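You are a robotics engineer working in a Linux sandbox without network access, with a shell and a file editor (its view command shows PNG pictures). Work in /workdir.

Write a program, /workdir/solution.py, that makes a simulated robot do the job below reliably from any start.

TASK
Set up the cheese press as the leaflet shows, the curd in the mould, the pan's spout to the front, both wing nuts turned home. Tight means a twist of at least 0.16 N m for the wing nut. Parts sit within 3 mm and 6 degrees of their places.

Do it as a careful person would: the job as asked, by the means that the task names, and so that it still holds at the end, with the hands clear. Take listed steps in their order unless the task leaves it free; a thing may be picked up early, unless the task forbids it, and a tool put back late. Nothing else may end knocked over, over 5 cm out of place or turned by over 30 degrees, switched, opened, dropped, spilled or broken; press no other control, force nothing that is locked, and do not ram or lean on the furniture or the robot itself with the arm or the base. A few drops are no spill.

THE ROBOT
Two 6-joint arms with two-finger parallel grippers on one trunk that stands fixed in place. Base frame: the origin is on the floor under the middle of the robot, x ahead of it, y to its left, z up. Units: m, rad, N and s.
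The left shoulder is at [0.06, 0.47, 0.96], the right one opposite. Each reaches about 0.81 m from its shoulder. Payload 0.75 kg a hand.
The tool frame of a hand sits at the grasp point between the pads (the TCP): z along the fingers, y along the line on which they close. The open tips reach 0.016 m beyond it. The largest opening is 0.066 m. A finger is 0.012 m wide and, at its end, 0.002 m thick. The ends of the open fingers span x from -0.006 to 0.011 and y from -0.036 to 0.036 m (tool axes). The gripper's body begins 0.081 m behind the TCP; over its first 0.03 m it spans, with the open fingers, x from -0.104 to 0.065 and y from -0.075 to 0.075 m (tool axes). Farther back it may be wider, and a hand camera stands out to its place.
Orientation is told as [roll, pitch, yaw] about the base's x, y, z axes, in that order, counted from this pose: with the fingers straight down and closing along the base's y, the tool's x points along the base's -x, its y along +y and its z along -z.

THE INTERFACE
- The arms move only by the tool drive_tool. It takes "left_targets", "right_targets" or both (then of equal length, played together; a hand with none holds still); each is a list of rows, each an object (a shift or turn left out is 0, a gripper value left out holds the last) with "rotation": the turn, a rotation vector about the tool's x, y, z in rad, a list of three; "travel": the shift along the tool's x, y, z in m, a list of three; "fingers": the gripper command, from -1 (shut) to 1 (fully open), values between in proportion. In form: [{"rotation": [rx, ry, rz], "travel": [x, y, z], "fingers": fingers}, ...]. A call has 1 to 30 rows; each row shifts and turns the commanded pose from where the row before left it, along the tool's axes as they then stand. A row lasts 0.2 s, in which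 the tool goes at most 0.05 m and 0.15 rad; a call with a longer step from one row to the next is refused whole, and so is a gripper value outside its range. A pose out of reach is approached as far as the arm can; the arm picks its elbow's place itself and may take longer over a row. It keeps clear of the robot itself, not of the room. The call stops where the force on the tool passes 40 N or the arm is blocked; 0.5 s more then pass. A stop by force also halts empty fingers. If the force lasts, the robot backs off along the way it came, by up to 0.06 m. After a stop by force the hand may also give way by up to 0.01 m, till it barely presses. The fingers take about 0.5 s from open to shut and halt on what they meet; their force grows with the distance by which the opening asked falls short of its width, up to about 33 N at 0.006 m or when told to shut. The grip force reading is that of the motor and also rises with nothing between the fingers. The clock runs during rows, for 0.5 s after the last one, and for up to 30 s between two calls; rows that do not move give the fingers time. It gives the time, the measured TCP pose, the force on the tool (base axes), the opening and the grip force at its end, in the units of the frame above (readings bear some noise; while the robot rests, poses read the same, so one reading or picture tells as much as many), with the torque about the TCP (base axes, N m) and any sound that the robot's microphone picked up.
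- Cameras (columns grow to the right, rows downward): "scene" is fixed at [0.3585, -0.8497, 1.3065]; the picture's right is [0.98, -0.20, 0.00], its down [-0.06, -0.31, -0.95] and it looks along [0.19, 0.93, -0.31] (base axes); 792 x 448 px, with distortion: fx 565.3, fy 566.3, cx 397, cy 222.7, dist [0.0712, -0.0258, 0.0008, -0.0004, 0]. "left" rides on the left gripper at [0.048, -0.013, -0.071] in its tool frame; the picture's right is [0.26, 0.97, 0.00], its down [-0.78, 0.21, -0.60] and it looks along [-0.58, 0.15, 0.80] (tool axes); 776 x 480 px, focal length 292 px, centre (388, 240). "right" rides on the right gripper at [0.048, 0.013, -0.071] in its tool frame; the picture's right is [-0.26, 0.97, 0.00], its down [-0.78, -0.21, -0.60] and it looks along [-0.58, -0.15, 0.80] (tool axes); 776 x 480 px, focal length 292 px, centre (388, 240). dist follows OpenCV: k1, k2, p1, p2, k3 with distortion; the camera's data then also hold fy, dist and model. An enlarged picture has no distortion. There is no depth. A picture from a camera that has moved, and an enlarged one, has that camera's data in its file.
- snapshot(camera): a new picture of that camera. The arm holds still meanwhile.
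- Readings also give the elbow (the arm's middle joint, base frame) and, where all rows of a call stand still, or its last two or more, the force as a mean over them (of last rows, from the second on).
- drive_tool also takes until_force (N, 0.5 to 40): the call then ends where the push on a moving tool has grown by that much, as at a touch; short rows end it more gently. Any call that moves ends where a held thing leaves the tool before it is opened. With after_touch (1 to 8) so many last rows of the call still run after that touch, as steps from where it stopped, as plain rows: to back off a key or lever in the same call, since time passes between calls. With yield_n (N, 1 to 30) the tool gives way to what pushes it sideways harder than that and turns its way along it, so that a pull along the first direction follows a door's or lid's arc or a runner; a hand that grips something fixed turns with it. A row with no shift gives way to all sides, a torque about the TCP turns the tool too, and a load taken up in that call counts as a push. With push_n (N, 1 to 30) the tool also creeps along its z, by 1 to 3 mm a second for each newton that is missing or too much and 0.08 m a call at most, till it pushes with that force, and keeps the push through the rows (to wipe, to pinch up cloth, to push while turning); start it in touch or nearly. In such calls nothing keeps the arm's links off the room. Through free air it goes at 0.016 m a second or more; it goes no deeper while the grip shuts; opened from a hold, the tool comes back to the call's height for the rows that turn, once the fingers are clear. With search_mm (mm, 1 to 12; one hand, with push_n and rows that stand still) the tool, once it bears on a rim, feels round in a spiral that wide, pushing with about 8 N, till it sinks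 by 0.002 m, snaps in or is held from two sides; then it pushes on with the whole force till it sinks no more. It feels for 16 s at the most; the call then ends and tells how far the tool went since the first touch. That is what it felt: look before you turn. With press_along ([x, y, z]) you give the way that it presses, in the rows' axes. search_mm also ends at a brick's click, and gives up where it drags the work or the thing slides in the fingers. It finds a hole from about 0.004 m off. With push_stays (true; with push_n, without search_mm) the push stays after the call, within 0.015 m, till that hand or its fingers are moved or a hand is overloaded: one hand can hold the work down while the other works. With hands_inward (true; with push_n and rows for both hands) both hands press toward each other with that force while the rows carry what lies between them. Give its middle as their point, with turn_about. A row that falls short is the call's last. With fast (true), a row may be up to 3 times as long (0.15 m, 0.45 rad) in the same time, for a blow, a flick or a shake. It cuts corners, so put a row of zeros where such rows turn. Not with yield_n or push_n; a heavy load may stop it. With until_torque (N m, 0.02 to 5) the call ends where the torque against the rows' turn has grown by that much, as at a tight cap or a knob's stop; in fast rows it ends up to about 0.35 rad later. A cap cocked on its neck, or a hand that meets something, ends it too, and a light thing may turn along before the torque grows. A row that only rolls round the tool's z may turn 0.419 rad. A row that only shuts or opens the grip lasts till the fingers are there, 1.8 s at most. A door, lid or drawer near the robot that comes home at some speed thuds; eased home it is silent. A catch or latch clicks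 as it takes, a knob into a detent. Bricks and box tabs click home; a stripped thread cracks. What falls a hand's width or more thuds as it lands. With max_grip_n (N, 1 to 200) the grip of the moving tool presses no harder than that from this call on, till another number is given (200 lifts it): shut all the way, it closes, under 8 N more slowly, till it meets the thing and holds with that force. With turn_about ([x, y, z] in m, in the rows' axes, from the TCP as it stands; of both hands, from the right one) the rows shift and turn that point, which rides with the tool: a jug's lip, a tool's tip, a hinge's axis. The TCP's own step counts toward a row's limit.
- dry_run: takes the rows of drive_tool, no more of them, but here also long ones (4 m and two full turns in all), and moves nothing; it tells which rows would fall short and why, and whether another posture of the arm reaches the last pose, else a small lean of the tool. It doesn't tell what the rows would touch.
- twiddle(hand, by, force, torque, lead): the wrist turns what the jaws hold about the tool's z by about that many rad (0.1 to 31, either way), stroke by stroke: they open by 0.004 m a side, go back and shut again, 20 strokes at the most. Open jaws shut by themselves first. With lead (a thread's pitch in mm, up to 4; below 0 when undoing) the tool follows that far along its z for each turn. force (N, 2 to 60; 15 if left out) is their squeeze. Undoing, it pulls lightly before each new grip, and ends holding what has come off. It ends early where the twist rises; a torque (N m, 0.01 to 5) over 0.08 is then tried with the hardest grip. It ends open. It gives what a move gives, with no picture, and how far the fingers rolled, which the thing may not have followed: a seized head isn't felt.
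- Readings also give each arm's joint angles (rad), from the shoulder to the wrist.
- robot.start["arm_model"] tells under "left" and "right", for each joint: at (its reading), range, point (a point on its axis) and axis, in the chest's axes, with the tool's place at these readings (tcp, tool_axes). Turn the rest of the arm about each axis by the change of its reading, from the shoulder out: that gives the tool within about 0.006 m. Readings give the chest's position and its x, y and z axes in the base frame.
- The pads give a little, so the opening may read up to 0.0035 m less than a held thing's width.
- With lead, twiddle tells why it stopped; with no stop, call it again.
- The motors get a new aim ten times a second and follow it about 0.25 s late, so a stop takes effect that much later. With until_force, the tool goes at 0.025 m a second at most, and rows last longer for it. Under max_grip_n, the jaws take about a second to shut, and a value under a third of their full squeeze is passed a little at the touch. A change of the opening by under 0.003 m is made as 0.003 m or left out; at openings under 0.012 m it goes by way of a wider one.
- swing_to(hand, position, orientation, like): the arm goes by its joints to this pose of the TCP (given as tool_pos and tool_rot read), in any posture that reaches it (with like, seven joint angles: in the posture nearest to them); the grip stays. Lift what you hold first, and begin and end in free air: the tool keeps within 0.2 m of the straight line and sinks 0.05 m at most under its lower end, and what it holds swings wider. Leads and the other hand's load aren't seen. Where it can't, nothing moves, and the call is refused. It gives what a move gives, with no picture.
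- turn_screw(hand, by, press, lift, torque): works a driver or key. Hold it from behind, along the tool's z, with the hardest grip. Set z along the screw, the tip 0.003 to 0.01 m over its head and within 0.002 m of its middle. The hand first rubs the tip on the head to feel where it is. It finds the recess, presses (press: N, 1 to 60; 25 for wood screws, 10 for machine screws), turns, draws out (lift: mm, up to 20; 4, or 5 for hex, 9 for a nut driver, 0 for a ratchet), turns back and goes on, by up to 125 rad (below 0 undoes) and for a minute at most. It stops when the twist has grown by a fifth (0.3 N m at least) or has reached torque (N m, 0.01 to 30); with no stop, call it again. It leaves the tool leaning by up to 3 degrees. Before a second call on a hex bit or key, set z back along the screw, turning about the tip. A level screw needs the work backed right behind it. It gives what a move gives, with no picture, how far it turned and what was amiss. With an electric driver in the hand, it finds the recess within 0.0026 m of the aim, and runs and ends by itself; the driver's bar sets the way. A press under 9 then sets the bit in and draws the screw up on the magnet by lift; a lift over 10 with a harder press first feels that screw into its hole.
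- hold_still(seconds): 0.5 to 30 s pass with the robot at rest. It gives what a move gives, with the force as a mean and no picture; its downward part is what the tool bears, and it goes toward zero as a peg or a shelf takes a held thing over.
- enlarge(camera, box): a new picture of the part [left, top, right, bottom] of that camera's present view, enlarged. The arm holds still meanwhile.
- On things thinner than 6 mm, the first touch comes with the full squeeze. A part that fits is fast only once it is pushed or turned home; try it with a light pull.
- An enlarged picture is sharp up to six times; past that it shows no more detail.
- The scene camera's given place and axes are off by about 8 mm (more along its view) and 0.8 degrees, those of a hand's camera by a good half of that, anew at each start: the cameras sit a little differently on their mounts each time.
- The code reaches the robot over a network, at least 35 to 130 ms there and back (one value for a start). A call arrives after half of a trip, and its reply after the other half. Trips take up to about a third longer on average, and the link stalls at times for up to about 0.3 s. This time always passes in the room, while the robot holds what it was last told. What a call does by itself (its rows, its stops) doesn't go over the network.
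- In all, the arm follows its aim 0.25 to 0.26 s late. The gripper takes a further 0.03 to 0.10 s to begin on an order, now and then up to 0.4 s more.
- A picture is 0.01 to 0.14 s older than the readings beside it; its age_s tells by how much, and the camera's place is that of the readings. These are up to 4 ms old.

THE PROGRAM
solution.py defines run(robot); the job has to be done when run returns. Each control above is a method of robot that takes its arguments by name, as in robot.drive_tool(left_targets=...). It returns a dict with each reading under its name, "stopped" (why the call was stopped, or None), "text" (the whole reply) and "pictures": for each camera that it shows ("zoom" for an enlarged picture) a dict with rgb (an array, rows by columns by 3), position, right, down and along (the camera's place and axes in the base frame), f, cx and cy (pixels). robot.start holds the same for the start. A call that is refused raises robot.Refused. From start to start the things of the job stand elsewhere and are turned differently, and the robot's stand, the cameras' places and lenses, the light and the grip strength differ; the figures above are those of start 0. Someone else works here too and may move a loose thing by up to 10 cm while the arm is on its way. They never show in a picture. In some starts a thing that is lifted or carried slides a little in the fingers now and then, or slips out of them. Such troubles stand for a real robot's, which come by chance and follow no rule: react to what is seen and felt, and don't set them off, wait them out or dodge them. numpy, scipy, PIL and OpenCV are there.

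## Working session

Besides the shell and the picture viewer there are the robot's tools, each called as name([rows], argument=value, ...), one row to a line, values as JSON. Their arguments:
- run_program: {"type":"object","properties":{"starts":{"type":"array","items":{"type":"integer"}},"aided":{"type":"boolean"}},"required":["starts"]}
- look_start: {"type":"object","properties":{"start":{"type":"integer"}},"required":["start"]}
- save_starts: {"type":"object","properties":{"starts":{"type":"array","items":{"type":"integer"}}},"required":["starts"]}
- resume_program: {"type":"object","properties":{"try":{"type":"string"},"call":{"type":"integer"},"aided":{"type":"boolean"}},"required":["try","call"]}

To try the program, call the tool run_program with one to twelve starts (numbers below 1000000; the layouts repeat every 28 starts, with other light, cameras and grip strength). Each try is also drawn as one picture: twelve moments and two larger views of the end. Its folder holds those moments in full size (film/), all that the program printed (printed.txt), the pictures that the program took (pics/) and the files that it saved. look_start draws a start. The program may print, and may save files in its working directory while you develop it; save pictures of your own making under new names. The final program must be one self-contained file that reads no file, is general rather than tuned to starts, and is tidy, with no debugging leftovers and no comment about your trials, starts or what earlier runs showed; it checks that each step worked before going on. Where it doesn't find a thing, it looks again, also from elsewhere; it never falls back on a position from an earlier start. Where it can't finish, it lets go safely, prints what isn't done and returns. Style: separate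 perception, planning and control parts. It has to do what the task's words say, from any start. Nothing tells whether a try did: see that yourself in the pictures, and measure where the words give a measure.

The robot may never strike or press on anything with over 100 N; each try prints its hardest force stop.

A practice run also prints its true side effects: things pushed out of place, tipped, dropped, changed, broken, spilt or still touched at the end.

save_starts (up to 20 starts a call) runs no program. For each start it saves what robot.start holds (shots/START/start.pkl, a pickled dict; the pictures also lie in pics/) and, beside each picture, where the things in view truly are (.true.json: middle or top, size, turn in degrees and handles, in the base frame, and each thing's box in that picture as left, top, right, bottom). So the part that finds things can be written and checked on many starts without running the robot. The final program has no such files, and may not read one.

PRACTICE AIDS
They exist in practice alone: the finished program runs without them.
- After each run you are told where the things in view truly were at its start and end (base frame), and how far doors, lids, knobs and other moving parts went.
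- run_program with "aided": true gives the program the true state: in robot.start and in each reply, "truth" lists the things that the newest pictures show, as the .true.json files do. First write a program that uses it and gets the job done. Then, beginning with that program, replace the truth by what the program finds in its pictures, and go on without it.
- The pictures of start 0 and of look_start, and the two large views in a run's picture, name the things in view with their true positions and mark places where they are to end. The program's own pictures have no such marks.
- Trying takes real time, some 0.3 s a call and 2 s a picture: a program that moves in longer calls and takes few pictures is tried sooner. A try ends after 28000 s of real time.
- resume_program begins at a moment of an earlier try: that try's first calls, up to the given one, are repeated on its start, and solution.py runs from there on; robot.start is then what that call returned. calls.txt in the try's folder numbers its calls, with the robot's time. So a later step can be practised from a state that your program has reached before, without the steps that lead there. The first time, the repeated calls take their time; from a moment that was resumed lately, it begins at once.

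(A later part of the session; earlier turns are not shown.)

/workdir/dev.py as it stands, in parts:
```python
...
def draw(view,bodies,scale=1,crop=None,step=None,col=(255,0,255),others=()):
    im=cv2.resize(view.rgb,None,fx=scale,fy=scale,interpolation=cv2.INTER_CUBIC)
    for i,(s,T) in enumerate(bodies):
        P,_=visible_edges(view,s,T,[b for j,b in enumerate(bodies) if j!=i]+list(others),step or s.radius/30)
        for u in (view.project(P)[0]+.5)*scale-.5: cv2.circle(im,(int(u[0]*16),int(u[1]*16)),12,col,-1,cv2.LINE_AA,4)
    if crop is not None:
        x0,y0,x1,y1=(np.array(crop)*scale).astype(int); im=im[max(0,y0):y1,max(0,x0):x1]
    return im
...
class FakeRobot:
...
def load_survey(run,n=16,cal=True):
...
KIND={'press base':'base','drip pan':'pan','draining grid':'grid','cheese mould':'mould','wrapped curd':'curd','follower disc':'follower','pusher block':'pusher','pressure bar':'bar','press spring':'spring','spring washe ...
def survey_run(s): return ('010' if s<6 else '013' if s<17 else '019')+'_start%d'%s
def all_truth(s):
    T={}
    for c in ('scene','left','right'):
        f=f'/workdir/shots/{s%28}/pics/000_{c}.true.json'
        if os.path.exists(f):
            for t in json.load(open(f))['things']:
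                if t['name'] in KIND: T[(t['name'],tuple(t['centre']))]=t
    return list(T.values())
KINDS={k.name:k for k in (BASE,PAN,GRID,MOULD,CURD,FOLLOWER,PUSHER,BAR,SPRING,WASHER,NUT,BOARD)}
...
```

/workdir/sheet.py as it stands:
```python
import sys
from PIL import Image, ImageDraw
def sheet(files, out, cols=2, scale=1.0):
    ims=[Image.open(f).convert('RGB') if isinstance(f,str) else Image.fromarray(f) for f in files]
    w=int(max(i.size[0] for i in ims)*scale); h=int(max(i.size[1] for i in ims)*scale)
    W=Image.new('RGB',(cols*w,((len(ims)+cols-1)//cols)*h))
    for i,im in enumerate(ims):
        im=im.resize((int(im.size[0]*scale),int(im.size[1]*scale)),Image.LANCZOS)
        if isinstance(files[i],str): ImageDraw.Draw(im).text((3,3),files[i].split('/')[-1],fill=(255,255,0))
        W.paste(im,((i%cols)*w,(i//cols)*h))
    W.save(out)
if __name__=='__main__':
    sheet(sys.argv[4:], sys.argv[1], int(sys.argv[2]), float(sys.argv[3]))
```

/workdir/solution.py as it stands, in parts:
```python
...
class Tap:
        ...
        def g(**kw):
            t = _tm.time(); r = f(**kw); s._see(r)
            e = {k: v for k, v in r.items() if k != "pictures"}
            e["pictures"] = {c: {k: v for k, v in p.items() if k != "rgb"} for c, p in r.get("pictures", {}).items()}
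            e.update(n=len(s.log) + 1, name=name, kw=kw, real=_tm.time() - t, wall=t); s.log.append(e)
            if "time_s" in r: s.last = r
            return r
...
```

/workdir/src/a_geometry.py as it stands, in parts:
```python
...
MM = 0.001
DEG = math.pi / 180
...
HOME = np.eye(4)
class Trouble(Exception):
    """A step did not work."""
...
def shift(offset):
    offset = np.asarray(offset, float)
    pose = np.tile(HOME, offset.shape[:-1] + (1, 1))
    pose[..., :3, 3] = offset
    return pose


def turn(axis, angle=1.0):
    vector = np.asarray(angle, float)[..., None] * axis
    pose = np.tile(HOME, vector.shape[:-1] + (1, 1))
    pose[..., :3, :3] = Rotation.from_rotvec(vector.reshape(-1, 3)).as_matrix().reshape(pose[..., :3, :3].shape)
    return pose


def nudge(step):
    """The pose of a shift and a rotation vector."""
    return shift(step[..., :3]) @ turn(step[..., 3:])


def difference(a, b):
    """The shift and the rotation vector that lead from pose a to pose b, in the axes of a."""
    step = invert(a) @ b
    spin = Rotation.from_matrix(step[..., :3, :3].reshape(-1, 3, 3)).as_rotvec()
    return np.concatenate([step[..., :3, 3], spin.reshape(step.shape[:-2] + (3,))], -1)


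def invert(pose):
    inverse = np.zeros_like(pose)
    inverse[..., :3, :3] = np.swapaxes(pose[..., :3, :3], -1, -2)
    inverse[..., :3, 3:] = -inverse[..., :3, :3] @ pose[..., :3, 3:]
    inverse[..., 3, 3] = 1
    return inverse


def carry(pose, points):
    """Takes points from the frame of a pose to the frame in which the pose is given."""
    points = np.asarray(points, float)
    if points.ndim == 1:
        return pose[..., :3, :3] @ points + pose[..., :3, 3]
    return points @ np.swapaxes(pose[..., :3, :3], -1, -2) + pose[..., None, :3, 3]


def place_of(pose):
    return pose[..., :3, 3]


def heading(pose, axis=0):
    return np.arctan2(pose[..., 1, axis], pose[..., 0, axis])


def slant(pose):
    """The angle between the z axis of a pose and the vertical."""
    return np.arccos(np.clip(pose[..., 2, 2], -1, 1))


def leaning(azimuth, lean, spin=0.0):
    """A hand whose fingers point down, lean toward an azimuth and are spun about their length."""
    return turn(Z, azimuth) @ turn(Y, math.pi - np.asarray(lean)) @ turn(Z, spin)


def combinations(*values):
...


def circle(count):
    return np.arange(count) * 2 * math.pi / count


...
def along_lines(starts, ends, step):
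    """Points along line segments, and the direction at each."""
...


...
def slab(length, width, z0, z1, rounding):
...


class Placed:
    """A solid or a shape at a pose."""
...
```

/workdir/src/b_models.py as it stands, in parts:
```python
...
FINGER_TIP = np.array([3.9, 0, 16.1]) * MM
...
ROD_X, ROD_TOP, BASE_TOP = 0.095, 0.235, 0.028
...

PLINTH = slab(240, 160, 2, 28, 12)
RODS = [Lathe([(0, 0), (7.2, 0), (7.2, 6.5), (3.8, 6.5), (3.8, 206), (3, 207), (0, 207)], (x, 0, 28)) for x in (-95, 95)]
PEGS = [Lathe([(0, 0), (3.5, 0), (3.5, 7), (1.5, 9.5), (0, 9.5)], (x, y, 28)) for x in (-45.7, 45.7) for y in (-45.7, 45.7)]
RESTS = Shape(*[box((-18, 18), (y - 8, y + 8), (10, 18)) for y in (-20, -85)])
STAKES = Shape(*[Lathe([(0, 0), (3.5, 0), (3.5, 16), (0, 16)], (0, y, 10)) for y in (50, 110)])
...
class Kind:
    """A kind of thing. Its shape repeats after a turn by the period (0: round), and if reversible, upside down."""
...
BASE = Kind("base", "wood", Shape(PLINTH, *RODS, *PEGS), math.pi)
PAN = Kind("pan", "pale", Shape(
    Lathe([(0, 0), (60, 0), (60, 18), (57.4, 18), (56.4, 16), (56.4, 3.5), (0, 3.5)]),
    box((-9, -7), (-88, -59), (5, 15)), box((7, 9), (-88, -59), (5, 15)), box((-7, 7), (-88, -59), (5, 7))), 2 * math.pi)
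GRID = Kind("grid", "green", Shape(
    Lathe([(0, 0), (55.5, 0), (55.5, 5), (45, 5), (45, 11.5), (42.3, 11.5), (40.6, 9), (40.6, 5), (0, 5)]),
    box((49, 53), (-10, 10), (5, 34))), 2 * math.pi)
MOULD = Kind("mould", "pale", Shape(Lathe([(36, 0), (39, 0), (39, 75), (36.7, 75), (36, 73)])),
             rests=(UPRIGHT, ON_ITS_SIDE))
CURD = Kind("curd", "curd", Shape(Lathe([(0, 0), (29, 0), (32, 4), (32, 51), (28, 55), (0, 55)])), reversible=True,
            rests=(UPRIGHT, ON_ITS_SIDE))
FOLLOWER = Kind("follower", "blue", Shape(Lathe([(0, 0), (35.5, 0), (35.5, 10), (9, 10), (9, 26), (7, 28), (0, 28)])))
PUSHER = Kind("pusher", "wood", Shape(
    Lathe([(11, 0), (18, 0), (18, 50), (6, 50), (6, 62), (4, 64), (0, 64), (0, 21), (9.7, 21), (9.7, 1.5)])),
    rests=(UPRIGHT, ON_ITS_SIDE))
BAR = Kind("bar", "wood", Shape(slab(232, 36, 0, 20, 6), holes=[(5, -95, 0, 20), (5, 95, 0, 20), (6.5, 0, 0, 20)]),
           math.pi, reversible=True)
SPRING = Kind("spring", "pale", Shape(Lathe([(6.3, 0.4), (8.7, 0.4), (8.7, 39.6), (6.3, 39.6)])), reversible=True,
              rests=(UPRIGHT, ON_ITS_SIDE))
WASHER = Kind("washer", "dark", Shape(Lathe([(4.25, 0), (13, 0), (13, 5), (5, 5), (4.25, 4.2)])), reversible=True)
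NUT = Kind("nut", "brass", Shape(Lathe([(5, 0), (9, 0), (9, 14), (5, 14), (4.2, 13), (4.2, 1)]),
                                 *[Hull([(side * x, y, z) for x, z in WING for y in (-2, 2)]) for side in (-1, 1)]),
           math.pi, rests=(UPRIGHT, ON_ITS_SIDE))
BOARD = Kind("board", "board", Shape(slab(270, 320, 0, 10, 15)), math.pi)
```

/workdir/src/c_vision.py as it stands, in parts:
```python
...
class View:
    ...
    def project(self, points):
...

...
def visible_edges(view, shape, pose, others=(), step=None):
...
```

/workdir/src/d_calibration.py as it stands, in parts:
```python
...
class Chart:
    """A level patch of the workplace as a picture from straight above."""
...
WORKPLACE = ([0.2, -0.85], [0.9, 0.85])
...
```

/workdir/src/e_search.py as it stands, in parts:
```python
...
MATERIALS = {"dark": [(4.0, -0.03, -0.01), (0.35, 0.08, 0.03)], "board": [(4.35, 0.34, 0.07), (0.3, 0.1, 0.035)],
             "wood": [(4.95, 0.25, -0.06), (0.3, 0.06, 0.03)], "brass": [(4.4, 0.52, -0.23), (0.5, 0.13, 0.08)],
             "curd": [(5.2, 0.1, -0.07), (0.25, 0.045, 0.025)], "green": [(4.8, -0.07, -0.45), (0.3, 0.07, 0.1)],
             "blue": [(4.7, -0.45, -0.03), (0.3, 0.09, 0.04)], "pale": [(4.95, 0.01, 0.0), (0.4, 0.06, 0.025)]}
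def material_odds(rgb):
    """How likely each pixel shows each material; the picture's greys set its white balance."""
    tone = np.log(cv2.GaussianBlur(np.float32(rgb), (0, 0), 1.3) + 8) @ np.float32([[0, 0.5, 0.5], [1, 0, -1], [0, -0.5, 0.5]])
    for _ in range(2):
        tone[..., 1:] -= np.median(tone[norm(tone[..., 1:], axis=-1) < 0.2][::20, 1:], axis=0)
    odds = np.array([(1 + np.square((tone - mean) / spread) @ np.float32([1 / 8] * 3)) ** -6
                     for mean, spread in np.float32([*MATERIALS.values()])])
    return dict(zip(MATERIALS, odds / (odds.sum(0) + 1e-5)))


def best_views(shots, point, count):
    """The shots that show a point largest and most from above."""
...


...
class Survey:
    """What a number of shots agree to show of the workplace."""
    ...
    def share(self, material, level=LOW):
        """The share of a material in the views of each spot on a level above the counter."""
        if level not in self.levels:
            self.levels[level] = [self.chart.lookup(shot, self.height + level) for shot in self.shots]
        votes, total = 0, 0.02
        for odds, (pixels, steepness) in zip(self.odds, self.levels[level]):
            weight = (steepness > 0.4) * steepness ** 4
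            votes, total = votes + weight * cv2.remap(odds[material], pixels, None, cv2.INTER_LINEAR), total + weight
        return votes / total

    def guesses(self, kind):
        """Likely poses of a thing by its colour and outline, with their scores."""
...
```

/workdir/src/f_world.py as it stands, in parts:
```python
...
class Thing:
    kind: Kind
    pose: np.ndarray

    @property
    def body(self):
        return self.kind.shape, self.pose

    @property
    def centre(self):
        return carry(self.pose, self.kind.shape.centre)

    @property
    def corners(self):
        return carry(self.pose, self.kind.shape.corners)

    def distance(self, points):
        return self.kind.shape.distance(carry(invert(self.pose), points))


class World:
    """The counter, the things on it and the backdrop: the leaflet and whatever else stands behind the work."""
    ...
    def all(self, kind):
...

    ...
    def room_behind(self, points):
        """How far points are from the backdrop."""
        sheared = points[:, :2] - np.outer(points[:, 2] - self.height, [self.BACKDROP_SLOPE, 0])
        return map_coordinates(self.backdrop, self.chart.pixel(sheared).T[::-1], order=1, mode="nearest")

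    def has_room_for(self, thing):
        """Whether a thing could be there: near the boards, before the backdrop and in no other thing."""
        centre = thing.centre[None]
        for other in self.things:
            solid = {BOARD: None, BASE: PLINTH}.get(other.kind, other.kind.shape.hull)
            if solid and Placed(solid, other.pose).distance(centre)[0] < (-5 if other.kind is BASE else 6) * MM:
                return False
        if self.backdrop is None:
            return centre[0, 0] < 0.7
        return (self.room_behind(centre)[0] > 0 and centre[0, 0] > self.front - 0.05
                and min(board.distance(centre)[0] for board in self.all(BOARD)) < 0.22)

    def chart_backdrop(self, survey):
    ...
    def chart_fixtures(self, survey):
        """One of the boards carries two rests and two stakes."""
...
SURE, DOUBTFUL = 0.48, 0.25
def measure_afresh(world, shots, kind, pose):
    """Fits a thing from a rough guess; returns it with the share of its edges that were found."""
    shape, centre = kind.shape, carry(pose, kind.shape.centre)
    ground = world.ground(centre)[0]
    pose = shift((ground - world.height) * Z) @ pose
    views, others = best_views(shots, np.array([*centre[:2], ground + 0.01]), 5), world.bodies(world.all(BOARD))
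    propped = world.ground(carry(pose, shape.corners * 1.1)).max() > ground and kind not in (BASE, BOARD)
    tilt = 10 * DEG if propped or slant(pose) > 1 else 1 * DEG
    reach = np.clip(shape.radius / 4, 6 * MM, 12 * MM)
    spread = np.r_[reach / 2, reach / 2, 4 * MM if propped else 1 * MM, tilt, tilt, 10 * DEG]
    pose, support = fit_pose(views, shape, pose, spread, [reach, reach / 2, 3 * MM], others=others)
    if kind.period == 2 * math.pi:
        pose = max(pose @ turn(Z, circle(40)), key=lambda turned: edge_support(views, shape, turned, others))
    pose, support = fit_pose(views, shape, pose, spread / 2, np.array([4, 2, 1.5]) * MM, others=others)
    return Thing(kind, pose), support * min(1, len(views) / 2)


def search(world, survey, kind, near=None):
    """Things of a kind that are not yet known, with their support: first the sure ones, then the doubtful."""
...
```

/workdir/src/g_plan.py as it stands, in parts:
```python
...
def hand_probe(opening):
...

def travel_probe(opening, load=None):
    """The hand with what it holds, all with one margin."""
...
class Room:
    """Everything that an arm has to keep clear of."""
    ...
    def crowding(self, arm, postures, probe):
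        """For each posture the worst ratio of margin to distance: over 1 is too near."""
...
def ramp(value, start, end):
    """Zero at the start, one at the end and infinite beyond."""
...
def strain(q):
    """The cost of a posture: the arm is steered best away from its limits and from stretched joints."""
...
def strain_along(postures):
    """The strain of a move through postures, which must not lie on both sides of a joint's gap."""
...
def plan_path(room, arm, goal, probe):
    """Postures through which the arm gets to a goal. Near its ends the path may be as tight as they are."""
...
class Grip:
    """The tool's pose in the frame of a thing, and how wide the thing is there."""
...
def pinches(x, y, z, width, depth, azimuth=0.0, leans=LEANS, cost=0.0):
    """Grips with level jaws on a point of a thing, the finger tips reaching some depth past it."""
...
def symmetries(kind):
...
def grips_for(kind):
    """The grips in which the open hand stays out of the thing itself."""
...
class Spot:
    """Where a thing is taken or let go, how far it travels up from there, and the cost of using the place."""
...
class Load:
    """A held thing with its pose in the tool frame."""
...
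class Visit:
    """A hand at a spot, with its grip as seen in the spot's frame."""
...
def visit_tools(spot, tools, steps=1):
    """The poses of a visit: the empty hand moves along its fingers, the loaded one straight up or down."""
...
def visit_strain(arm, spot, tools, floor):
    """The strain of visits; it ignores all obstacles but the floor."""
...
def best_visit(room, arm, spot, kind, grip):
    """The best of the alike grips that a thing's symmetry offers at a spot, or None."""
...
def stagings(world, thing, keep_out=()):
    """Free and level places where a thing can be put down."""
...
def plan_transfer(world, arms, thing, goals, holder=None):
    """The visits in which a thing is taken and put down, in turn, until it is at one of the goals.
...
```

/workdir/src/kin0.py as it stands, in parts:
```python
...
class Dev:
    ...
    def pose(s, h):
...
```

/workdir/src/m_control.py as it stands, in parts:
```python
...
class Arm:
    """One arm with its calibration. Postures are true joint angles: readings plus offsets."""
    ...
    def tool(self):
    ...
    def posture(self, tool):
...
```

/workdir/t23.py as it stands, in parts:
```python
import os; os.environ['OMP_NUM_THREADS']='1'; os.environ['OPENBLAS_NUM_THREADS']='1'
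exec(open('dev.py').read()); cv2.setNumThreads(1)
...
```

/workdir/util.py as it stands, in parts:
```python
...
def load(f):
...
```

```bash
cd /workdir; cat > src/h_press.py <<'E'


# ---- The press: its steps, the strokes that turn a nut, and a place for it within reach ----

@dataclass(eq=False)
class Step:
    """A part's seat on the base, in millimetres: how high it sits, from what height on it is guided,
    and from how far above its seat it may be let go."""
    kind: Kind
    guide: Kind
    x: float
    height: float
    entry: float
    drop: float

    @property
    def seat(self):
        return shift(np.array([self.x, 0, self.height]) * MM)

    def goals(self, seat):
        yaws = circle(24)[:12] if self.kind is NUT else [0]
        return [Spot(shift(drop * MM * Z) @ seat @ turn(Z, yaw), (self.entry + 16 - self.height - drop) * MM, drop / 15, True)
                for drop in np.arange(0, self.drop + 1, 5) for yaw in yaws]


STEPS = [Step(PAN, BASE, 0, 28, 37.5, 0), Step(GRID, PAN, 0, 31.5, 46, 5), Step(MOULD, GRID, 0, 36.5, 46, 0),
         Step(CURD, MOULD, 0, 36.5, 111.5, 45), Step(FOLLOWER, MOULD, 0, 91.5, 111.5, 5),
         Step(PUSHER, FOLLOWER, 0, 101.5, 119.5, 5), Step(BAR, BASE, 0, 151.5, 235, 30),
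         *[Step(kind, BASE, x, height, 235, drop) for kind, height, drop in
           ((SPRING, 171.5, 25), (WASHER, 211.5, 10), (NUT, 226, 0)) for x in (-95, 95)]]

BEARINGS = circle(36)
STROKE_SPAN = 11
STROKE_LEANS = np.array([-75, -60, -45, -30, 15, 30, 45, 55, 65, 75]) * DEG
STROKE_OPENING = 0.062


def stroke_tools(nut, bearing, lean, height=0.0185):
    """Tool poses with the finger tips on a nut's axis."""
    return shift(place_of(nut)[..., None, None, :] + height * Z) @ leaning(bearing, lean) @ shift(4 * MM * Z - FINGER_TIP)


def stroke_strains(arm, nut, room=None):
    """The strain of strokes at each lean and each bearing at which they may end."""
    postures = arm.posture(stroke_tools(nut, BEARINGS, STROKE_LEANS[:, None] + 0 * BEARINGS))
    costs = strain(postures)
    if room and np.isfinite(costs).any():
        probe = travel_probe(STROKE_OPENING)
        probe.margins = 1.3 * hand_probe(STROKE_OPENING).margins
        costs[np.isfinite(costs)] += ramp(room.crowding(arm, postures[np.isfinite(costs)], probe), 0.5, 1)
    costs[~(abs(np.roll(postures, -1, -2) - postures).max(-1) < 0.8)] = np.inf
    window = np.array([np.roll(costs, -k, -1) for k in range(STROKE_SPAN + 1)])
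    return (window.max(0) + window.mean(0)) / 2


def plan_strokes(room, arms, nut):
    """The arm, the lean and the last bearing for the strokes that turn a nut."""
    costs = np.array([stroke_strains(arm, nut, room) for arm in arms])
    if np.isinf(costs).all():
        raise Trouble("no arm can turn the nut")
    arm, lean, bearing = np.unravel_index(costs.argmin(), costs.shape)
    return arms[arm], STROKE_LEANS[lean], BEARINGS[bearing]


def step_costs(world, arms, step, thing, poses):
    """How hard a step is with the base at each of some poses."""
    model = World(0.0)
    model.things = [Thing(BASE, HOME)] + [Thing(done.kind, done.seat) for done in STEPS[:STEPS.index(step)]]
    room, kind = Room(model, []), step.kind
    goal = max(step.goals(step.seat), key=lambda goal: place_of(goal.pose)[2])
    grips = [grip for grip in grips_for(kind) if grip.tool[2, 2] < -0.45]
    variants = (circle_of(kind) @ np.array([grip.tool for grip in grips])[:, None]).reshape(-1, 4, 4)
    family = np.arange(len(variants)) // len(circle_of(kind))
    chosen = np.random.default_rng(0).permutation(len(variants))[:150 if kind is not GRID else None]
    probe = hand_probe(grips[0].opening)
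    chosen = chosen[[(room.distance(carry(goal.pose @ variant, probe.points)) > probe.margins).all()
                     for variant in variants[chosen]]]
    costs = []
    for arm in arms:
        taking = np.array([visit_strain(arm, Spot(thing.pose), thing.pose @ symmetries(kind) @ grip.tool, world.height).min()
                           for grip in grips])
        taking = np.minimum(taking, LEG_COST) + [grip.cost for grip in grips]
        tools = poses[:, None] @ goal.pose @ variants[chosen]
        costs.append((visit_strain(arm, goal, tools, world.height) + taking[family[chosen]]).min(1))
    return np.min(costs, 0)


def circle_of(kind):
    return turn(Z, circle(12)) if kind is NUT or not kind.period else symmetries(kind)[:round(2 * math.pi / kind.period)]


def base_gap(world, poses, things):
    """How far the plinth stays from the counter's edge, the backdrop and some things."""
    rim = carry(poses, PLINTH_RIM)
    flat = rim.reshape(-1, 3)
    gaps = [flat[:, 0] - world.front + 0.02, world.room_behind(flat)] + [thing.distance(flat) for thing in things]
    return np.min(gaps, 0).reshape(rim.shape[:-1]).min(-1)


def misplacement(poses, goal):
    """The mean distance of the two rods from their places at a goal."""
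    rods = np.outer([-ROD_X, ROD_X], X)
    return np.sqrt(np.square(carry(poses, rods) - carry(goal, rods)).sum(-1).mean(-1))


def plan_workplace(world, arms):
    """The pose of the base between the boards at which the steps are easiest, counting the way there."""
    base = world.all(BASE)[0]
    dx, dy, yaw = combinations(np.arange(-12, 2) * 0.02, np.arange(-5, 6) * 0.02, np.arange(-6, 7) * 15 * DEG)
    poses = shift(place_of(base.pose) + np.stack([dx, dy, 0 * dx], 1)) @ turn(Z, heading(base.pose) + yaw)
    stay = (dx == 0) & (dy == 0) & (yaw == 0)
    poses = poses[stay | (base_gap(world, poses, world.all(BOARD)) > 0.022)]
    way = misplacement(poses, base.pose)
    costs = 2 * (way > 0.005) + 15 * way
    for step in STEPS[-2:]:
        costs += 3 * np.min([stroke_strains(arm, poses @ step.seat).min((1, 2)) for arm in arms], 0).clip(0, 20)
    best = np.argsort(costs)[:300]
    poses, costs = poses[best], costs[best]
    for step in STEPS:
        costs += step_costs(world, arms, step, world.all(step.kind)[-(step.x > 0)], poses).clip(0, 60)
    return poses[costs.argmin()], costs.min()


def swept_by_base(start, goal):
    """Room that the plinth may need on its way."""
    return [(PLINTH_ROOM, start @ nudge(share * difference(start, goal))) for share in np.linspace(0, 1, 6)]


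DRAG_INERTIA = 0.12 ** 2 + ROD_X ** 2
ROD_GRIPS = [Grip(turn(Z, bearing) @ grip.tool, grip.width, grip.cost) for bearing in circle(24) for z in (55, 70)
             for grip in pinches(0, 0, z, 7.6, 6, leans=LEANS[abs(LEANS) < 1.4], cost=z / 30)]


def dragged(pose, rod, travels):
    """The poses through which the base slides when it is pulled by a rod."""
    poses = [np.tile(pose, (len(travels), 1, 1))]
    for _ in range(8):
        point, step = carry(poses[-1], rod * X), travels / 8
        spin = np.cross(point - place_of(poses[-1]), step)[:, 2] / DRAG_INERTIA
        poses.append(shift(point + step) @ turn(Z, spin) @ shift(-point) @ poses[-1])
    return np.stack(poses, 1)


def plan_drag(world, arms, goal):
    """The pull on a rod that brings the base nearest to a goal, as a visit and a travel; None if none helps."""
    base = world.all(BASE)[0]
    others = [thing for thing in world.things if thing is not base]
    bearing, length = combinations(circle(36), [0.01, 0.02, 0.03, 0.045, 0.06, 0.08, 0.1])
    travels, options = turn(Z, bearing)[:, :3, 0] * length[:, None], []
    for rod in (-ROD_X, ROD_X):
        poses = dragged(base.pose, rod, travels)
        gaps = base_gap(world, poses, others)
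        safe = (gaps >= np.minimum(gaps[:, :1], 0.006 + 0.1 * length[:, None]) - MM).all(1)
        options += [(left, rod, travel, end) for left, travel, end in
                    zip(misplacement(poses[safe, -1], goal), travels[safe], poses[safe, -1])]
    rest, variants = Room(world, arms, [base]), np.array([grip.tool for grip in ROD_GRIPS])
    for left, rod, travel, end in sorted(options, key=lambda option: option[0])[:60]:
        if left > misplacement(base.pose, goal) - 0.004:
            break
        spot = Spot(base.pose @ shift(rod * X), 0)
        tools = shift([0 * travel, travel])[:, None] @ spot.pose @ variants
        costs = np.array([visit_strain(arm, spot, tools, world.height).max(0) for arm in arms])
        costs += [grip.cost for grip in ROD_GRIPS]
        for index in np.argsort(costs, None)[:min(40, np.isfinite(costs).sum())]:
            arm, grip = arms[index // len(variants)], ROD_GRIPS[index % len(variants)]
            ways = visit_tools(spot, tools[:, index % len(variants)], 2)[:, :3]
            postures, probe = arm.posture(ways), hand_probe(grip.opening + FINGER_PLAY)
            rooms = [Room(world.with_pose(base, pose), arms) for pose in (base.pose, end)]
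            if np.isfinite(strain_along(postures[:, 2])) and all(
                    room.crowding(arm, q, probe).max() < 0.8 for room, q in zip(rooms, postures)):
                return Visit(arm, spot, grip, 0), travel, end
    return None
E
python3 - <<'E'
s=open('/workdir/src/b_models.py').read()
s=s.replace('''PLINTH = slab(240, 160, 2, 28, 12)
''','''PLINTH, PLINTH_ROOM = slab(240, 160, 2, 28, 12), slab(280, 200, 0, 60, 30)
PLINTH_RIM = along_lines(*PLINTH.ends[(PLINTH.ends[..., 2] < 3 * MM).all(1)].swapaxes(0, 1), 8 * MM)[0] + 5 * MM * Z
''')
open('/workdir/src/b_models.py','w').write(s)
s=open('/workdir/src/f_world.py').read()
s=s.replace('''        """How far points are from the backdrop."""
''','''        """How far points are from the backdrop."""
        if self.backdrop is None:
            return np.ones(len(points))
''')
s=s.replace('''    @property
    def front''','''    def with_pose(self, thing, pose):
        """A copy in which one thing stands elsewhere."""
        world = copy.copy(self)
        world.things = [Thing(other.kind, pose) if other is thing else other for other in self.things]
        return world

    @property
    def front''')
open('/workdir/src/f_world.py','w').write(s)
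E
pkill -f t23.py
cat > t26.py <<'E'
import os; os.environ['OMP_NUM_THREADS']='1'; os.environ['OPENBLAS_NUM_THREADS']='1'
exec(open('dev.py').read()); cv2.setNumThreads(1)
for s in map(int,sys.argv[1:]):
    arms,shots,h=load_survey(survey_run(s)); t0=time.time(); S=Survey(shots,h); TT=all_truth(s); o=[]; W=World(h)
    for k,n in ((BOARD,2),(BASE,1),(GRID,1),(FOLLOWER,1),(PAN,1),(CURD,1),(BAR,1),(MOULD,1),(NUT,2),(PUSHER,1),(WASHER,2),(SPRING,2)):
        tt=[t for t in TT if KIND[t['name']]==k.name]; r=[]
        for f,u in search(W,S,k):
            ok=any(norm(f.centre[:2]-t['centre'][:2])<(.028 if s==9 else .016) and abs(min(slant(f.pose)/DEG,180-slant(f.pose)/DEG)-t['tilt'])<20 for t in tt)
            r.append('%.2f%s'%(u,'' if ok else 'FALSE' if len(tt)==n else '?'))
            if ok or u>SURE: W.things.append(f)
            if len(W.all(k))==n: break
        else: r.append('MISS')
        o.append(k.name[:3]+' '+','.join(r))
        if k is BASE: W.chart_fixtures(S); W.chart_backdrop(S)
    pickle.dump((h,[(t.kind.name,t.pose) for t in W.things],W.fixtures[0][1],W.backdrop),open('/workdir/old/w%d.pkl'%s,'wb'))
    print(s,'%.0fs'%(time.time()-t0),' '.join(o).replace('0.','.'),flush=True)
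E
(python3 t26.py $(seq 0 2 27) > /tmp/d1.txt 2>&1 &); python3 t26.py $(seq 1 2 27) > /tmp/d2.txt 2>&1; sort -n /tmp/d1.txt /tmp/d2.txt
```

```text
Still running in the background as job /tmp/bash_jobs.1000/8b70b52c569f (pid 4664).
```

```bash
cd /workdir; sort -n /tmp/d1.txt /tmp/d2.txt; free -m
```

```text
0 61s boa .80,.65 bas .70 gri .59 fol .68 pan .56 cur .56 bar .80 mou .57 nut .65,.56 pus .67 was .70,.69 spr .64,.46
1 49s boa .87,.69 bas .67 gri .59 fol .63 pan .57 cur .58 bar .88 mou .57 nut .61,.52 pus .68 was .72,.66 spr .68,.66
2 49s boa .83,.73 bas .59 gri .50 fol .56 pan .49 cur .53 bar .80 mou .47 nut .63,.60 pus .66 was .68,.61 spr .63,.64
3 43s boa .76,.74 bas .70 gri .65 fol .71 pan .60 cur .59 bar .80 mou .60 nut .59,.64 pus .65 was .65,.63 spr .67,.66
4 40s boa .72,.74 bas .65 gri .59 fol .68 pan .51 cur .58 bar .86 mou .56 nut .63,.62 pus .64 was .69,.69 spr .66,.67
5 51s boa .77,.73 bas .66 gri .57 fol .63 pan .56 cur .61 bar .72 mou .58 nut .55,.43 pus .60 was .66,.66 spr .62,.57
6 50s boa .86,.61 bas .63 gri .52 fol .57 pan .51 cur .53 bar .72 mou .44 nut .57,.47 pus .69 was .68,.68 spr .55,.54
7 50s boa .74,.66 bas .64 gri .65 fol .68 pan .58 cur .63 bar .83 mou .63 nut .62,.88FALSE pus .66 was .67,.66 spr .64,.64
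8 52s boa .80,.64 bas .67 gri .61 fol .67 pan .55 cur .58 bar .85 mou .57 nut .61,.63 pus .65 was .67,.68 spr .68,.34FALSE,.27FALSE,MISS
9 43s boa .64,.63 bas .66 gri .59 fol .58 pan .56 cur .52 bar .82 mou .58 nut .62,.51 pus .53 was .66,.68 spr .66,.59
10 42s boa .65,.68 bas .70 gri .66 fol .71 pan .60 cur .64 bar .85 mou .59 nut .60,.60 pus .58 was .67,.67 spr .66,.68
11 40s boa .70,.69? bas .67 gri MISS fol .72 pan .57 cur .63 bar .83 mou .56 nut .66,.61 pus .65 was .70,.69 spr .65,.54
12 44s boa .80,.72 bas .67 gri .65 fol .72 pan .57 cur .62 bar .80 mou .64 nut .61,.57 pus .63 was .66,.63 spr .63,.61
13 44s boa .82?,.64 bas .70 gri .60 fol .70 pan .58 cur .61 bar .80 mou .58 nut .56,.60 pus .57 was .65,.68 spr .64,.63
14 85s boa .78,.62 bas .61 gri .48 fol .54 pan .46 cur .55 bar .78 mou .51 nut .53,.42 pus MISS was .60,.58 spr .50,.57
15 55s boa .75,.72 bas .67 gri .66 fol .69 pan .58 cur .57 bar .74 mou .64 nut .58,.50 pus .51 was .60,.57 spr .52,.36
16 42s boa .89,.63 bas .61 gri .50 fol .61 pan .48 cur .55 bar .90 mou .49 nut .68,.56 pus .60 was .70,.73 spr .73,.51
17 47s boa .84,.76 bas .69 gri .64 fol .72 pan .62 cur .62 bar .88 mou .65 nut .56,.61 pus .66 was .69,.70 spr .73,.53
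18 41s boa .75,.71? bas .73 gri .63 fol .67 pan .64 cur .63 bar .81 mou .61 nut .58,.60 pus .66 was .66,.65 spr .64,.64
19 45s boa .81?,.62 bas .69 gri .59 fol .66 pan .56 cur .57 bar .75 mou .59 nut .68,.57 pus .67 was .67,.64 spr .69,.60
20 44s boa .86,.66 bas .64 gri .51 fol .53 pan .49 cur .55 bar .75 mou .50 nut .59,.64 pus .65 was .64,.65 spr .58,.64
21 43s boa .84,.59? bas .58 gri .54 fol .58 pan .52 cur .57 bar .85 mou .52 nut .64,.69 pus .71 was .72,.70 spr .68,.69
23 45s boa .55,.67 bas .65 gri .50 fol .58 pan .49 cur .55 bar .68 mou .52 nut .63,.58 pus .61 was .61,.67 spr .65,.57
               total        used        free      shared  buff/cache   available
Mem:            3984        2266        1419          13         519        1718
Swap:              0           0           0
```

```bash
cd /workdir; sort -n /tmp/d1.txt /tmp/d2.txt | tail -6; cat > t25.py <<'E'
exec(open('dev.py').read())
def load_world(s):
    h,things,fx,bd=pickle.load(open('/workdir/old/w%d.pkl'%s,'rb')); W=World(h); W.things=[Thing(KINDS[n],T) for n,T in things]
    W.fixtures=[(RESTS,fx),(STAKES,fx)]; W.backdrop=bd; W.chart=Chart(*WORKPLACE,Survey.CELL); return W
I=[]
for s,k in ((7,NUT),(11,GRID),(14,PUSHER),(8,SPRING)):
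    W=load_world(s); arms,shots,h=load_survey(survey_run(s))
    print(s,W.front,[(t.kind.name,t.centre*1e3) for t in W.all(k)],[(t['centre'],t['tilt']) for t in all_truth(s) if KIND[t['name']]==k.name])
    for t in all_truth(s):
        if KIND[t['name']]==k.name:
            c=np.array(t['centre']); print('  behind',W.room_behind(c[None]),[(o.kind.name,round(Placed(o.kind.shape.hull,o.pose).distance(c[None])[0],3)) for o in W.things if o.distance(c[None])[0]<.03])
            for v in best_views(shots,c,3):
                p=v.project(c)[0]; r=70
                I.append(cv2.resize(draw(v,[o.body for o in W.all(k)],scale=2,crop=[*(p-r),*(p+r)],step=.004),(280,280)))
sheet(I,'/tmp/s.png',6)
E
python3 t25.py
```

```text
22 55s boa .79,.63 bas .66 gri .60 fol .70 pan .58 cur .64 bar .79 mou .53 nut .58,.46 pus .62 was .64,.65 spr .58,.63
23 45s boa .55,.67 bas .65 gri .50 fol .58 pan .49 cur .55 bar .68 mou .52 nut .63,.58 pus .61 was .61,.67 spr .65,.57
24 40s boa .79,.67 bas .65 gri .66 fol .71 pan .61 cur .65 bar .75 mou .59 nut .61,.53 pus .63 was .62,.61 spr .64,.49
25 49s boa .80,.67 bas .68 gri .61 fol .68 pan .58 cur .60 bar .85 mou .58 nut .64,.62 pus .80 was .71,.69 spr .67,.70
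26 41s boa .75,.62 bas .65 gri .55 fol .60 pan .50 cur .60 bar .87 mou .58 nut .58,.56 pus .66 was .66,.66 spr .67,.49
27 51s boa .80,.66 bas .67 gri .64 fol .69 pan .63 cur .59 bar .77 mou .63 nut .53,.44 pus .61 was .63,.63 spr .55,.42
7 0.3069693182687394 [('nut', array([ 403.7 , -489.58,  933.1 ])), ('nut', array([519.98, -86.83, 915.21]))] [([0.378, -0.313, 0.937], 0), ([0.404, -0.489, 0.934], 90)]
  behind [0.26] [('board', np.float64(0.013))]
  behind [0.24] [('board', np.float64(0.009)), ('nut', np.float64(-0.008))]
11 0.3612446406219879 [] [([0.664, 0.334, 0.939], 8)]
  behind [0.] [('board', np.float64(0.014))]
14 0.3957445647638464 [] [([0.7, -0.186, 0.933], 90)]
  behind [0.] []
8 0.2866845678435247 [('spring', array([ 396.73, -312.19,  944.7 ]))] [([0.398, -0.308, 0.945], 0), ([0.609, -0.184, 0.923], 90)]
  behind [0.25] [('board', np.float64(0.02)), ('spring', np.float64(-0.004))]
  behind [0.04] [('board', np.float64(0.022))]
```

View /tmp/s.png

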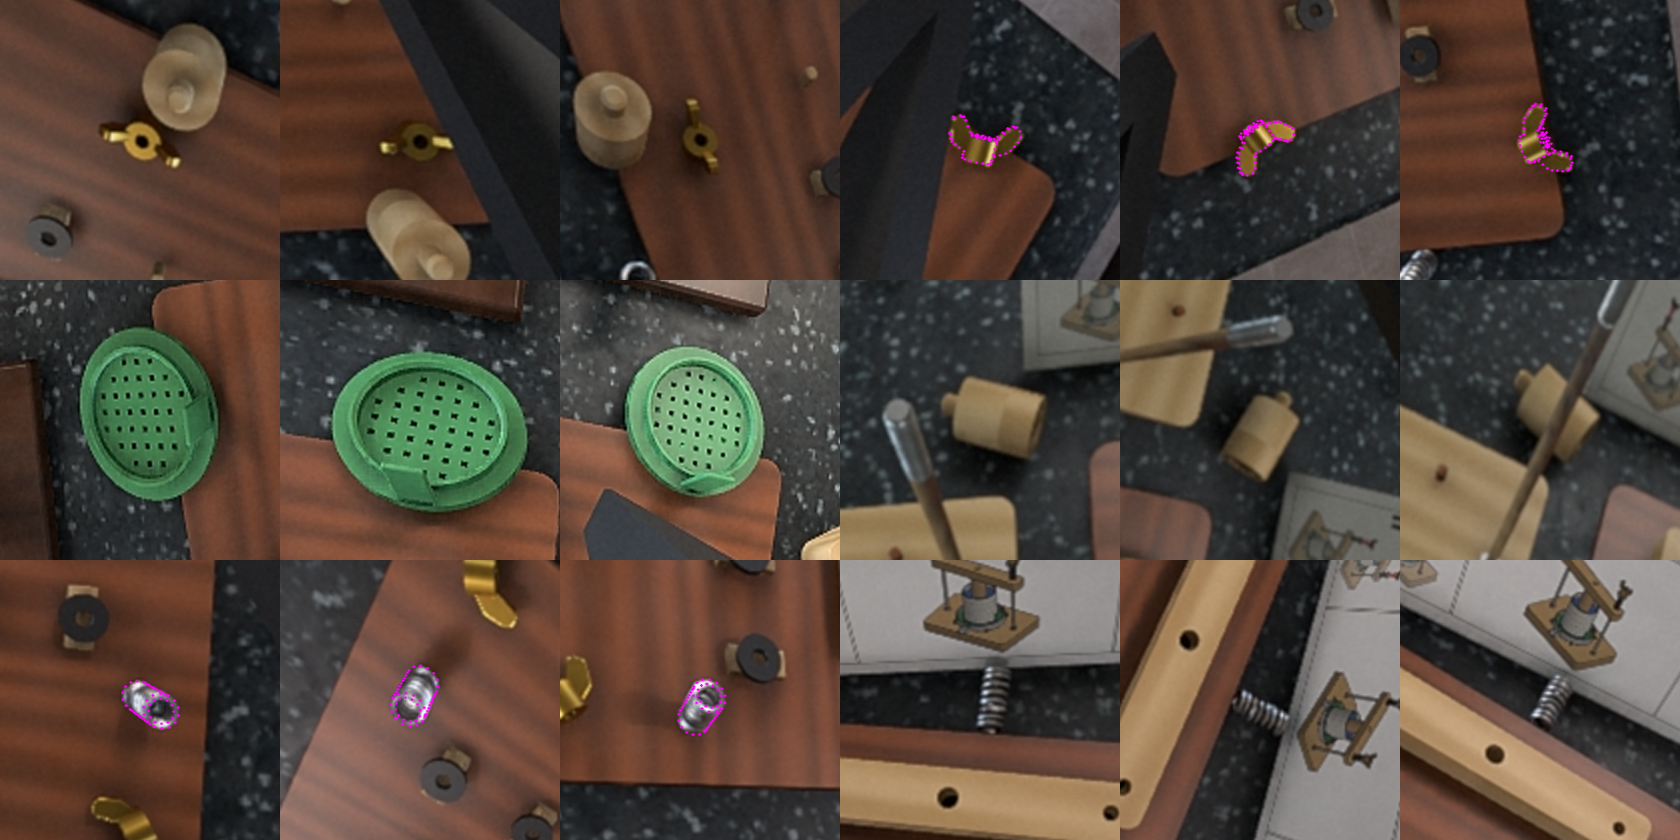

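```bash
cd /workdir; python3 - <<'E'
s=open('src/e_search.py').read()
s=s.replace('''    return dict(zip(MATERIALS, odds / (odds.sum(0) + 1e-5)))
''','''    odds = dict(zip(MATERIALS, odds / (odds.sum(0) + 1e-5)))
    grey = np.float32(rgb[..., 1])
    glitter = cv2.GaussianBlur(abs(grey - cv2.GaussianBlur(grey, (0, 0), 2)), (0, 0), 2)
    odds["coil"] = (odds["pale"] + odds["dark"]) * glitter ** 2 / (glitter ** 2 + 16 ** 2)
    return {material: np.uint8(255 * share) for material, share in odds.items()}
''')
s=s.replace("        return votes / total\n","        return votes / total / 255\n")
s=s.replace('''shows each material; the''','''shows each material (0 to 255); the''')
open('src/e_search.py','w').write(s)
s=open('src/b_models.py').read()
s=s.replace('Kind("spring", "pale"','Kind("spring", "coil"')
open('src/b_models.py','w').write(s)
s=open('src/f_world.py').read()
s=s.replace("self.room_behind(centre)[0] > 0 and","self.room_behind(centre)[0] > -0.05 and")
s=s.replace('''    return Thing(kind, pose), support * min(1, len(views) / 2)
''','''    shown, whole = (sum(len(visible_edges(view, shape, pose, hiding)[0]) for view in views) for hiding in (others, ()))
    return Thing(kind, pose), support * min(1, len(views) / 2, 1.5 * shown / max(whole, 1))
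''')
open('src/f_world.py','w').write(s)
s=open('dev.py').read()
s+='''
def load_world(s):
    h,things,fx,bd=pickle.load(open('/workdir/old/w%d.pkl'%s,'rb')); W=World(h); W.things=[Thing(KINDS[n],T) for n,T in things]
    W.fixtures=[(RESTS,fx),(STAKES,fx)]; W.backdrop=bd; W.chart=Chart(*WORKPLACE,Survey.CELL); return W
'''
open('dev.py','w').write(s)
E
cat > t25.py <<'E'
import os; os.environ['OMP_NUM_THREADS']='1'; os.environ['OPENBLAS_NUM_THREADS']='1'
exec(open('dev.py').read()); cv2.setNumThreads(1)
for s in map(int,sys.argv[1:]):
    W=load_world(s); arms,shots,h=load_survey(survey_run(s)); S=Survey(shots,h); W.things=[t for t in W.things if t.kind is not SPRING]
    G=[(sc,T) for sc,T in sorted(S.guesses(SPRING),key=lambda g:-g[0]) if W.has_room_for(Thing(SPRING,T))]
    o=[]
    for t in all_truth(s):
        if t['name']=='press spring':
            o.append([(i,round(float(sc),2)) for i,(sc,T) in enumerate(G) if norm(Thing(SPRING,T).centre[:2]-t['centre'][:2])<.02 and abs(slant(T)/DEG-t['tilt'])<30][:1])
    print(s,o,len(G),[round(float(g[0]),2) for g in G[:8]],flush=True)
E
(python3 t25.py 8 0 14 26 6 > /tmp/a.txt &) ; python3 t25.py 15 27 24 11 5; sleep 3; cat /tmp/a.txt
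```

```text
15 [[(1, 0.37)], [(0, 0.39)]] 169 [0.39, 0.37, 0.35, 0.24, 0.23, 0.22, 0.21, 0.21]
27 [[(1, 0.32)], [(0, 0.41)]] 222 [0.41, 0.32, 0.28, 0.27, 0.25, 0.25, 0.24, 0.24]
24 [[(1, 0.57)], [(0, 0.61)]] 275 [0.61, 0.57, 0.37, 0.33, 0.32, 0.31, 0.3, 0.28]
11 [[(2, 0.41)], [(0, 0.45)]] 255 [0.45, 0.42, 0.41, 0.29, 0.26, 0.25, 0.24, 0.24]
5 [[(1, 0.37)], [(2, 0.28)]] 137 [0.42, 0.37, 0.28, 0.26, 0.2, 0.19, 0.18, 0.18]
8 [[(0, 0.49)], [(1, 0.4)]] 189 [0.49, 0.4, 0.35, 0.26, 0.24, 0.24, 0.23, 0.23]
0 [[(1, 0.51)], [(0, 0.58)]] 205 [0.58, 0.51, 0.46, 0.24, 0.24, 0.23, 0.21, 0.21]
14 [[(1, 0.32)], [(0, 0.42)]] 77 [0.42, 0.32, 0.23, 0.23, 0.17, 0.15, 0.15, 0.15]
26 [[(0, 0.57)], [(1, 0.51)]] 175 [0.57, 0.51, 0.39, 0.37, 0.35, 0.31, 0.29, 0.25]
6 [[(0, 0.41)], [(1, 0.39)]] 157 [0.41, 0.39, 0.33, 0.3, 0.27, 0.21, 0.21, 0.19]
```

```bash
cd /workdir; sed -i 's/^    pickle.dump((h,/    W.chart_backdrop(S); pickle.dump((h,/' t26.py; (python3 t26.py 7 8 11 14 15 0 1 2 3 4 5 6 9 10 12 13 $(seq 16 27) > /tmp/d1.txt 2>&1 &)
cat > t27.py <<'E'
import os; os.environ['OMP_NUM_THREADS']='1'; os.environ['OPENBLAS_NUM_THREADS']='1'
exec(open('dev.py').read()); cv2.setNumThreads(1)
PARK=np.array([-0.2,-0.8,1.85,0,1.8,0])
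def desc(v):
    T=v.spot.pose@v.grip.tool
    return '%s l%d%s c%.1f'%(v.arm.side[0],math.copysign(180-slant(T)/DEG,-T[2,0]),'' if v.spot.final or v is V[0] else '@(%d,%d)'%tuple(place_of(v.spot.pose)[:2]*100),v.cost)+(' d%d'%(v.spot.cost*15) if v.spot.final and v.spot.cost else '')
for s in map(int,sys.argv[1:]):
    W=load_world(s); rb=FakeRobot(s); arms=[Arm(rb,k) for k in ('right','left')]; t0=time.time()
    for a in arms: a.reading=PARK*a.mirror
    base=W.all(BASE)[0]
    goal,c=plan_workplace(W,arms)
    print('==',s,'base',place_of(base.pose)[:2],int(heading(base.pose)/DEG),'->',place_of(goal)[:2],int(heading(goal)/DEG),'cost %.1f'%c,'front %.2f'%W.front,'%.0fs'%(time.time()-t0),flush=True)
    sweep=swept_by_base(base.pose,goal)
    try:
      if misplacement(base.pose,goal)>.01:
        for t in W.things:
            if t.kind not in (BASE,BOARD) and min(Placed(*b).distance(t.corners).min() for b in sweep)<0:
                t0=time.time(); G=stagings(W,t,sweep)
                for g in G: g.final=True
                V=plan_transfer(W,arms,t,G); t.pose=V[-1].spot.pose; print('  clear',t.kind.name,[desc(v) for v in V],'%.0fs'%(time.time()-t0))
        t0=time.time(); o=[]
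        for i in range(10):
            if misplacement(base.pose,goal)<.01: break
            r=plan_drag(W,arms,goal)
            if not r: break
            base.pose=r[2]; o.append('%s%d'%(r[0].arm.side[0],norm(r[1])*1e3))
        print('  drags',o,'left %.0f'%(misplacement(base.pose,goal)*1e3),'%.0fs'%(time.time()-t0))
    except Trouble as e: print('  TROUBLE',e)
    done=[]
    for step in STEPS:
        t0=time.time(); t=[t for t in W.all(step.kind) if t not in done][0]; seat=base.pose@step.seat
        try:
            V=plan_transfer(W,arms,t,step.goals(seat)); t1=time.time(); n=[]
            for i,v in enumerate(V):
                a=v.arm; T=v.spot.pose@v.grip.tool
                if i%2==0:
                    P=plan_path(Room(W,arms),a,a.posture(T@shift(-APPROACH*Z)),travel_probe(v.grip.opening))
                    a.reading=a.posture(shift(v.spot.rise*Z)@T)
                else:
                    P=plan_path(Room(W,arms,[t]),a,a.posture(shift(v.spot.rise*Z)@T),travel_probe(v.grip.width,Load(t,invert(v.grip.tool),v.grip.width)))
                    a.reading=a.posture(T@shift(-APPROACH*Z)); t.pose=v.spot.pose
                n.append(len(P))
            print('  ',step.kind.name,[desc(v) for v in V],n,'%.0f+%.0fs'%(t1-t0,time.time()-t1),flush=True)
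        except Trouble as e: print('   TROUBLE',step.kind.name,e,'%.0fs'%(time.time()-t0),flush=True)
        t.pose=seat; done.append(t)
    for t in done[-2:]:
        try:
            a,l,b=plan_strokes(Room(W,arms,[t]),arms,t.pose); print('   strokes',a.side,l/DEG,b/DEG,'%.1f'%stroke_strains(a,t.pose,Room(W,arms,[t])).min())
        except Trouble as e: print('   TROUBLE',e)
E
timeout 550 python3 t27.py 0
```

```text
== 0 base [0.56 0.15] 66 -> [0.54 0.17] 156 cost 95.8 front 0.40 11s
  drags ['l99', 'l100', 'l20'] left 74 37s
   TROUBLE pan no way to bring the pan to its place 2s
   TROUBLE grid no free way for the left arm 5s
   mould ['l l29 c0.0', 'l l30 c0.3'] [2, 3] 0+3s
   curd ['l l49 c0.1', 'l l50 c0.0 d35'] [2, 3] 5+2s
   follower ['l l39 c0.0', 'l l40 c0.2'] [3, 3] 0+1s
   pusher ['l l49 c0.1', 'l l50 c0.0'] [2, 3] 0+1s
   TROUBLE bar no way to bring the bar to its place 0s
   spring ['l l59 c1.6', 'l l60 c2.0'] [2, 2] 0+0s
   spring ['r l43 c0.1', 'r l-39@(47,0) c0.1', 'l l40@(47,0) c0.0', 'l l40 c0.0'] [1, 2, 2, 2] 3+1s
   TROUBLE washer no way to bring the washer to its place 105s
   washer ['r l20 c0.0', 'r l20@(42,0) c0.1', 'l l39@(42,0) c0.0', 'l l40 c0.0'] [2, 2, 2, 2] 7+1s
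   nut ['r l-8 c1.1', 'r l-9@(42,1) c1.4', 'l l-19@(42,1) c0.4', 'l l-110 c0.7'] [1, 2, 2, 2] 1+1s
   nut ['r l30 c0.0', 'r l30@(42,0) c0.0', 'l l40@(42,0) c0.0', 'l l40 c0.0'] [2, 2, 3, 2] 1+2s
   TROUBLE no arm can turn the nut
   strokes left 55.0 280.0 0.0
```

```bash
cd /workdir; cat > t25.py <<'E'
exec(open('dev.py').read())
PARK=np.array([-0.2,-0.8,1.85,0,1.8,0])
s=0; W=load_world(s); rb=FakeRobot(s); arms=[Arm(rb,k) for k in ('right','left')]
print({k.name:(len(GRIPS[k]),len(grips_for(k))) for k in GRIPS}, len(hand_probe(.02).points))
base=W.all(BASE)[0]
poses=np.array([shift([.48,.15,W.height])@turn(Z,a*DEG) for a in range(-180,180,30)])
for st in STEPS: print(st.kind.name, step_costs(W,arms,st,W.all(st.kind)[0],poses))
for st in STEPS[-2:]: print([stroke_strains(a,poses@st.seat).min((1,2)) for a in arms])
t=W.all(PAN)[0]; room=Room(W,arms,[t])
for sp in (Spot(t.pose),STEPS[0].goals(base.pose@STEPS[0].seat)[0]):
  print([(sum(np.isfinite(visit_strain(a,sp,sp.pose@g.tool[None],W.height))[0] for g in grips_for(PAN)),sum(best_visit(room,a,sp,PAN,g) is not None for g in grips_for(PAN))) for a in arms])
E
python3 t25.py; cat /tmp/d1.txt
```

```text
{'pan': (624, 555), 'grid': (572, 545), 'mould': (26, 21), 'curd': (23, 23), 'follower': (23, 18), 'pusher': (46, 41), 'bar': (69, 43), 'spring': (46, 46), 'washer': (46, 46), 'nut': (23, 23)} 790
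pan [0.06 0.08 0.07 0.09 0.08 0.09 0.74 4.05 4.04 1.69 0.12 0.05]
grid [0.14 0.11 0.11 0.13 0.62 3.12 3.42 4.12 4.16 4.12 3.43 0.17]
mould [0.06 0.03 0.03 0.03 0.08 0.17 0.06 0.05 0.03 0.03 0.08 0.19]
curd [0.16 0.06 0.06 0.07 0.2  0.29 0.16 0.06 0.06 0.07 0.2  0.29]
follower [0.04 0.06 0.04 0.07 0.04 0.07 0.04 0.06 0.04 0.07 0.04 0.07]
pusher [0.37 0.37 0.38 0.38 0.38 0.39 0.33 0.31 0.34 0.32 0.39 0.38]
bar [4.93 5.83  inf 5.03 4.86 4.85 4.93 5.83  inf 5.03 4.86 4.85]
spring [1.11 1.09 1.1  1.1  1.1  1.09 1.08 1.12 0.93 1.08 1.1  1.11]
spring [1.08 1.09 0.93 1.08 1.1  1.11 1.11 1.09 1.23 1.11 1.1  1.09]
washer [4.23 4.24 4.1  4.09 4.05 4.05 4.06 0.85 0.59 1.3  4.22 4.22]
washer [4.1  0.85 0.59 1.3  4.22 4.22 4.23 4.24 4.14 4.05 4.05 4.1 ]
nut [4.22 4.16 4.15 4.09 4.05 4.06 4.06 4.1  4.16 4.23 4.24 4.25]
nut [4.06 4.1  4.16 4.23 4.24 4.25 4.22 4.16 4.11 4.09 4.05 4.06]
[array([inf, inf, inf, inf, inf, inf, inf, inf, inf, inf, inf, inf]), array([ inf, 0.59, 0.06, 0.02, 0.02, 0.02, 0.02, 0.03, 0.18,  inf,  inf,  inf])]
[array([inf, inf, inf, inf, inf, inf, inf, inf, inf, inf, inf, inf]), array([0.02, 0.03, 0.18,  inf,  inf,  inf,  inf, 0.59, 0.06, 0.02, 0.02, 0.02])]
[(np.int64(0), 0), (np.int64(220), 170)]
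[(np.int64(0), 0), (np.int64(175), 59)]
7 50s boa .74,.66 bas .64 gri .65 fol .68 pan .58 cur .63 bar .83 mou .63 nut .62,.48 pus .66 was .67,.66 spr .64,.64
8 49s boa .80,.64 bas .67 gri .61 fol .67 pan .55 cur .58 bar .85 mou .57 nut .61,.63 pus .65 was .67,.68 spr .68,.45
11 38s boa .70,.69? bas .67 gri .63 fol .72 pan .57 cur .63 bar .83 mou .56 nut .66,.61 pus .65 was .70,.69 spr .61,.65
14 63s boa .78,.62 bas .61 gri .48 fol .54 pan .46 cur .55 bar .78 mou .51 nut .53,.42 pus .61 was .60,.58 spr .50,.57
```

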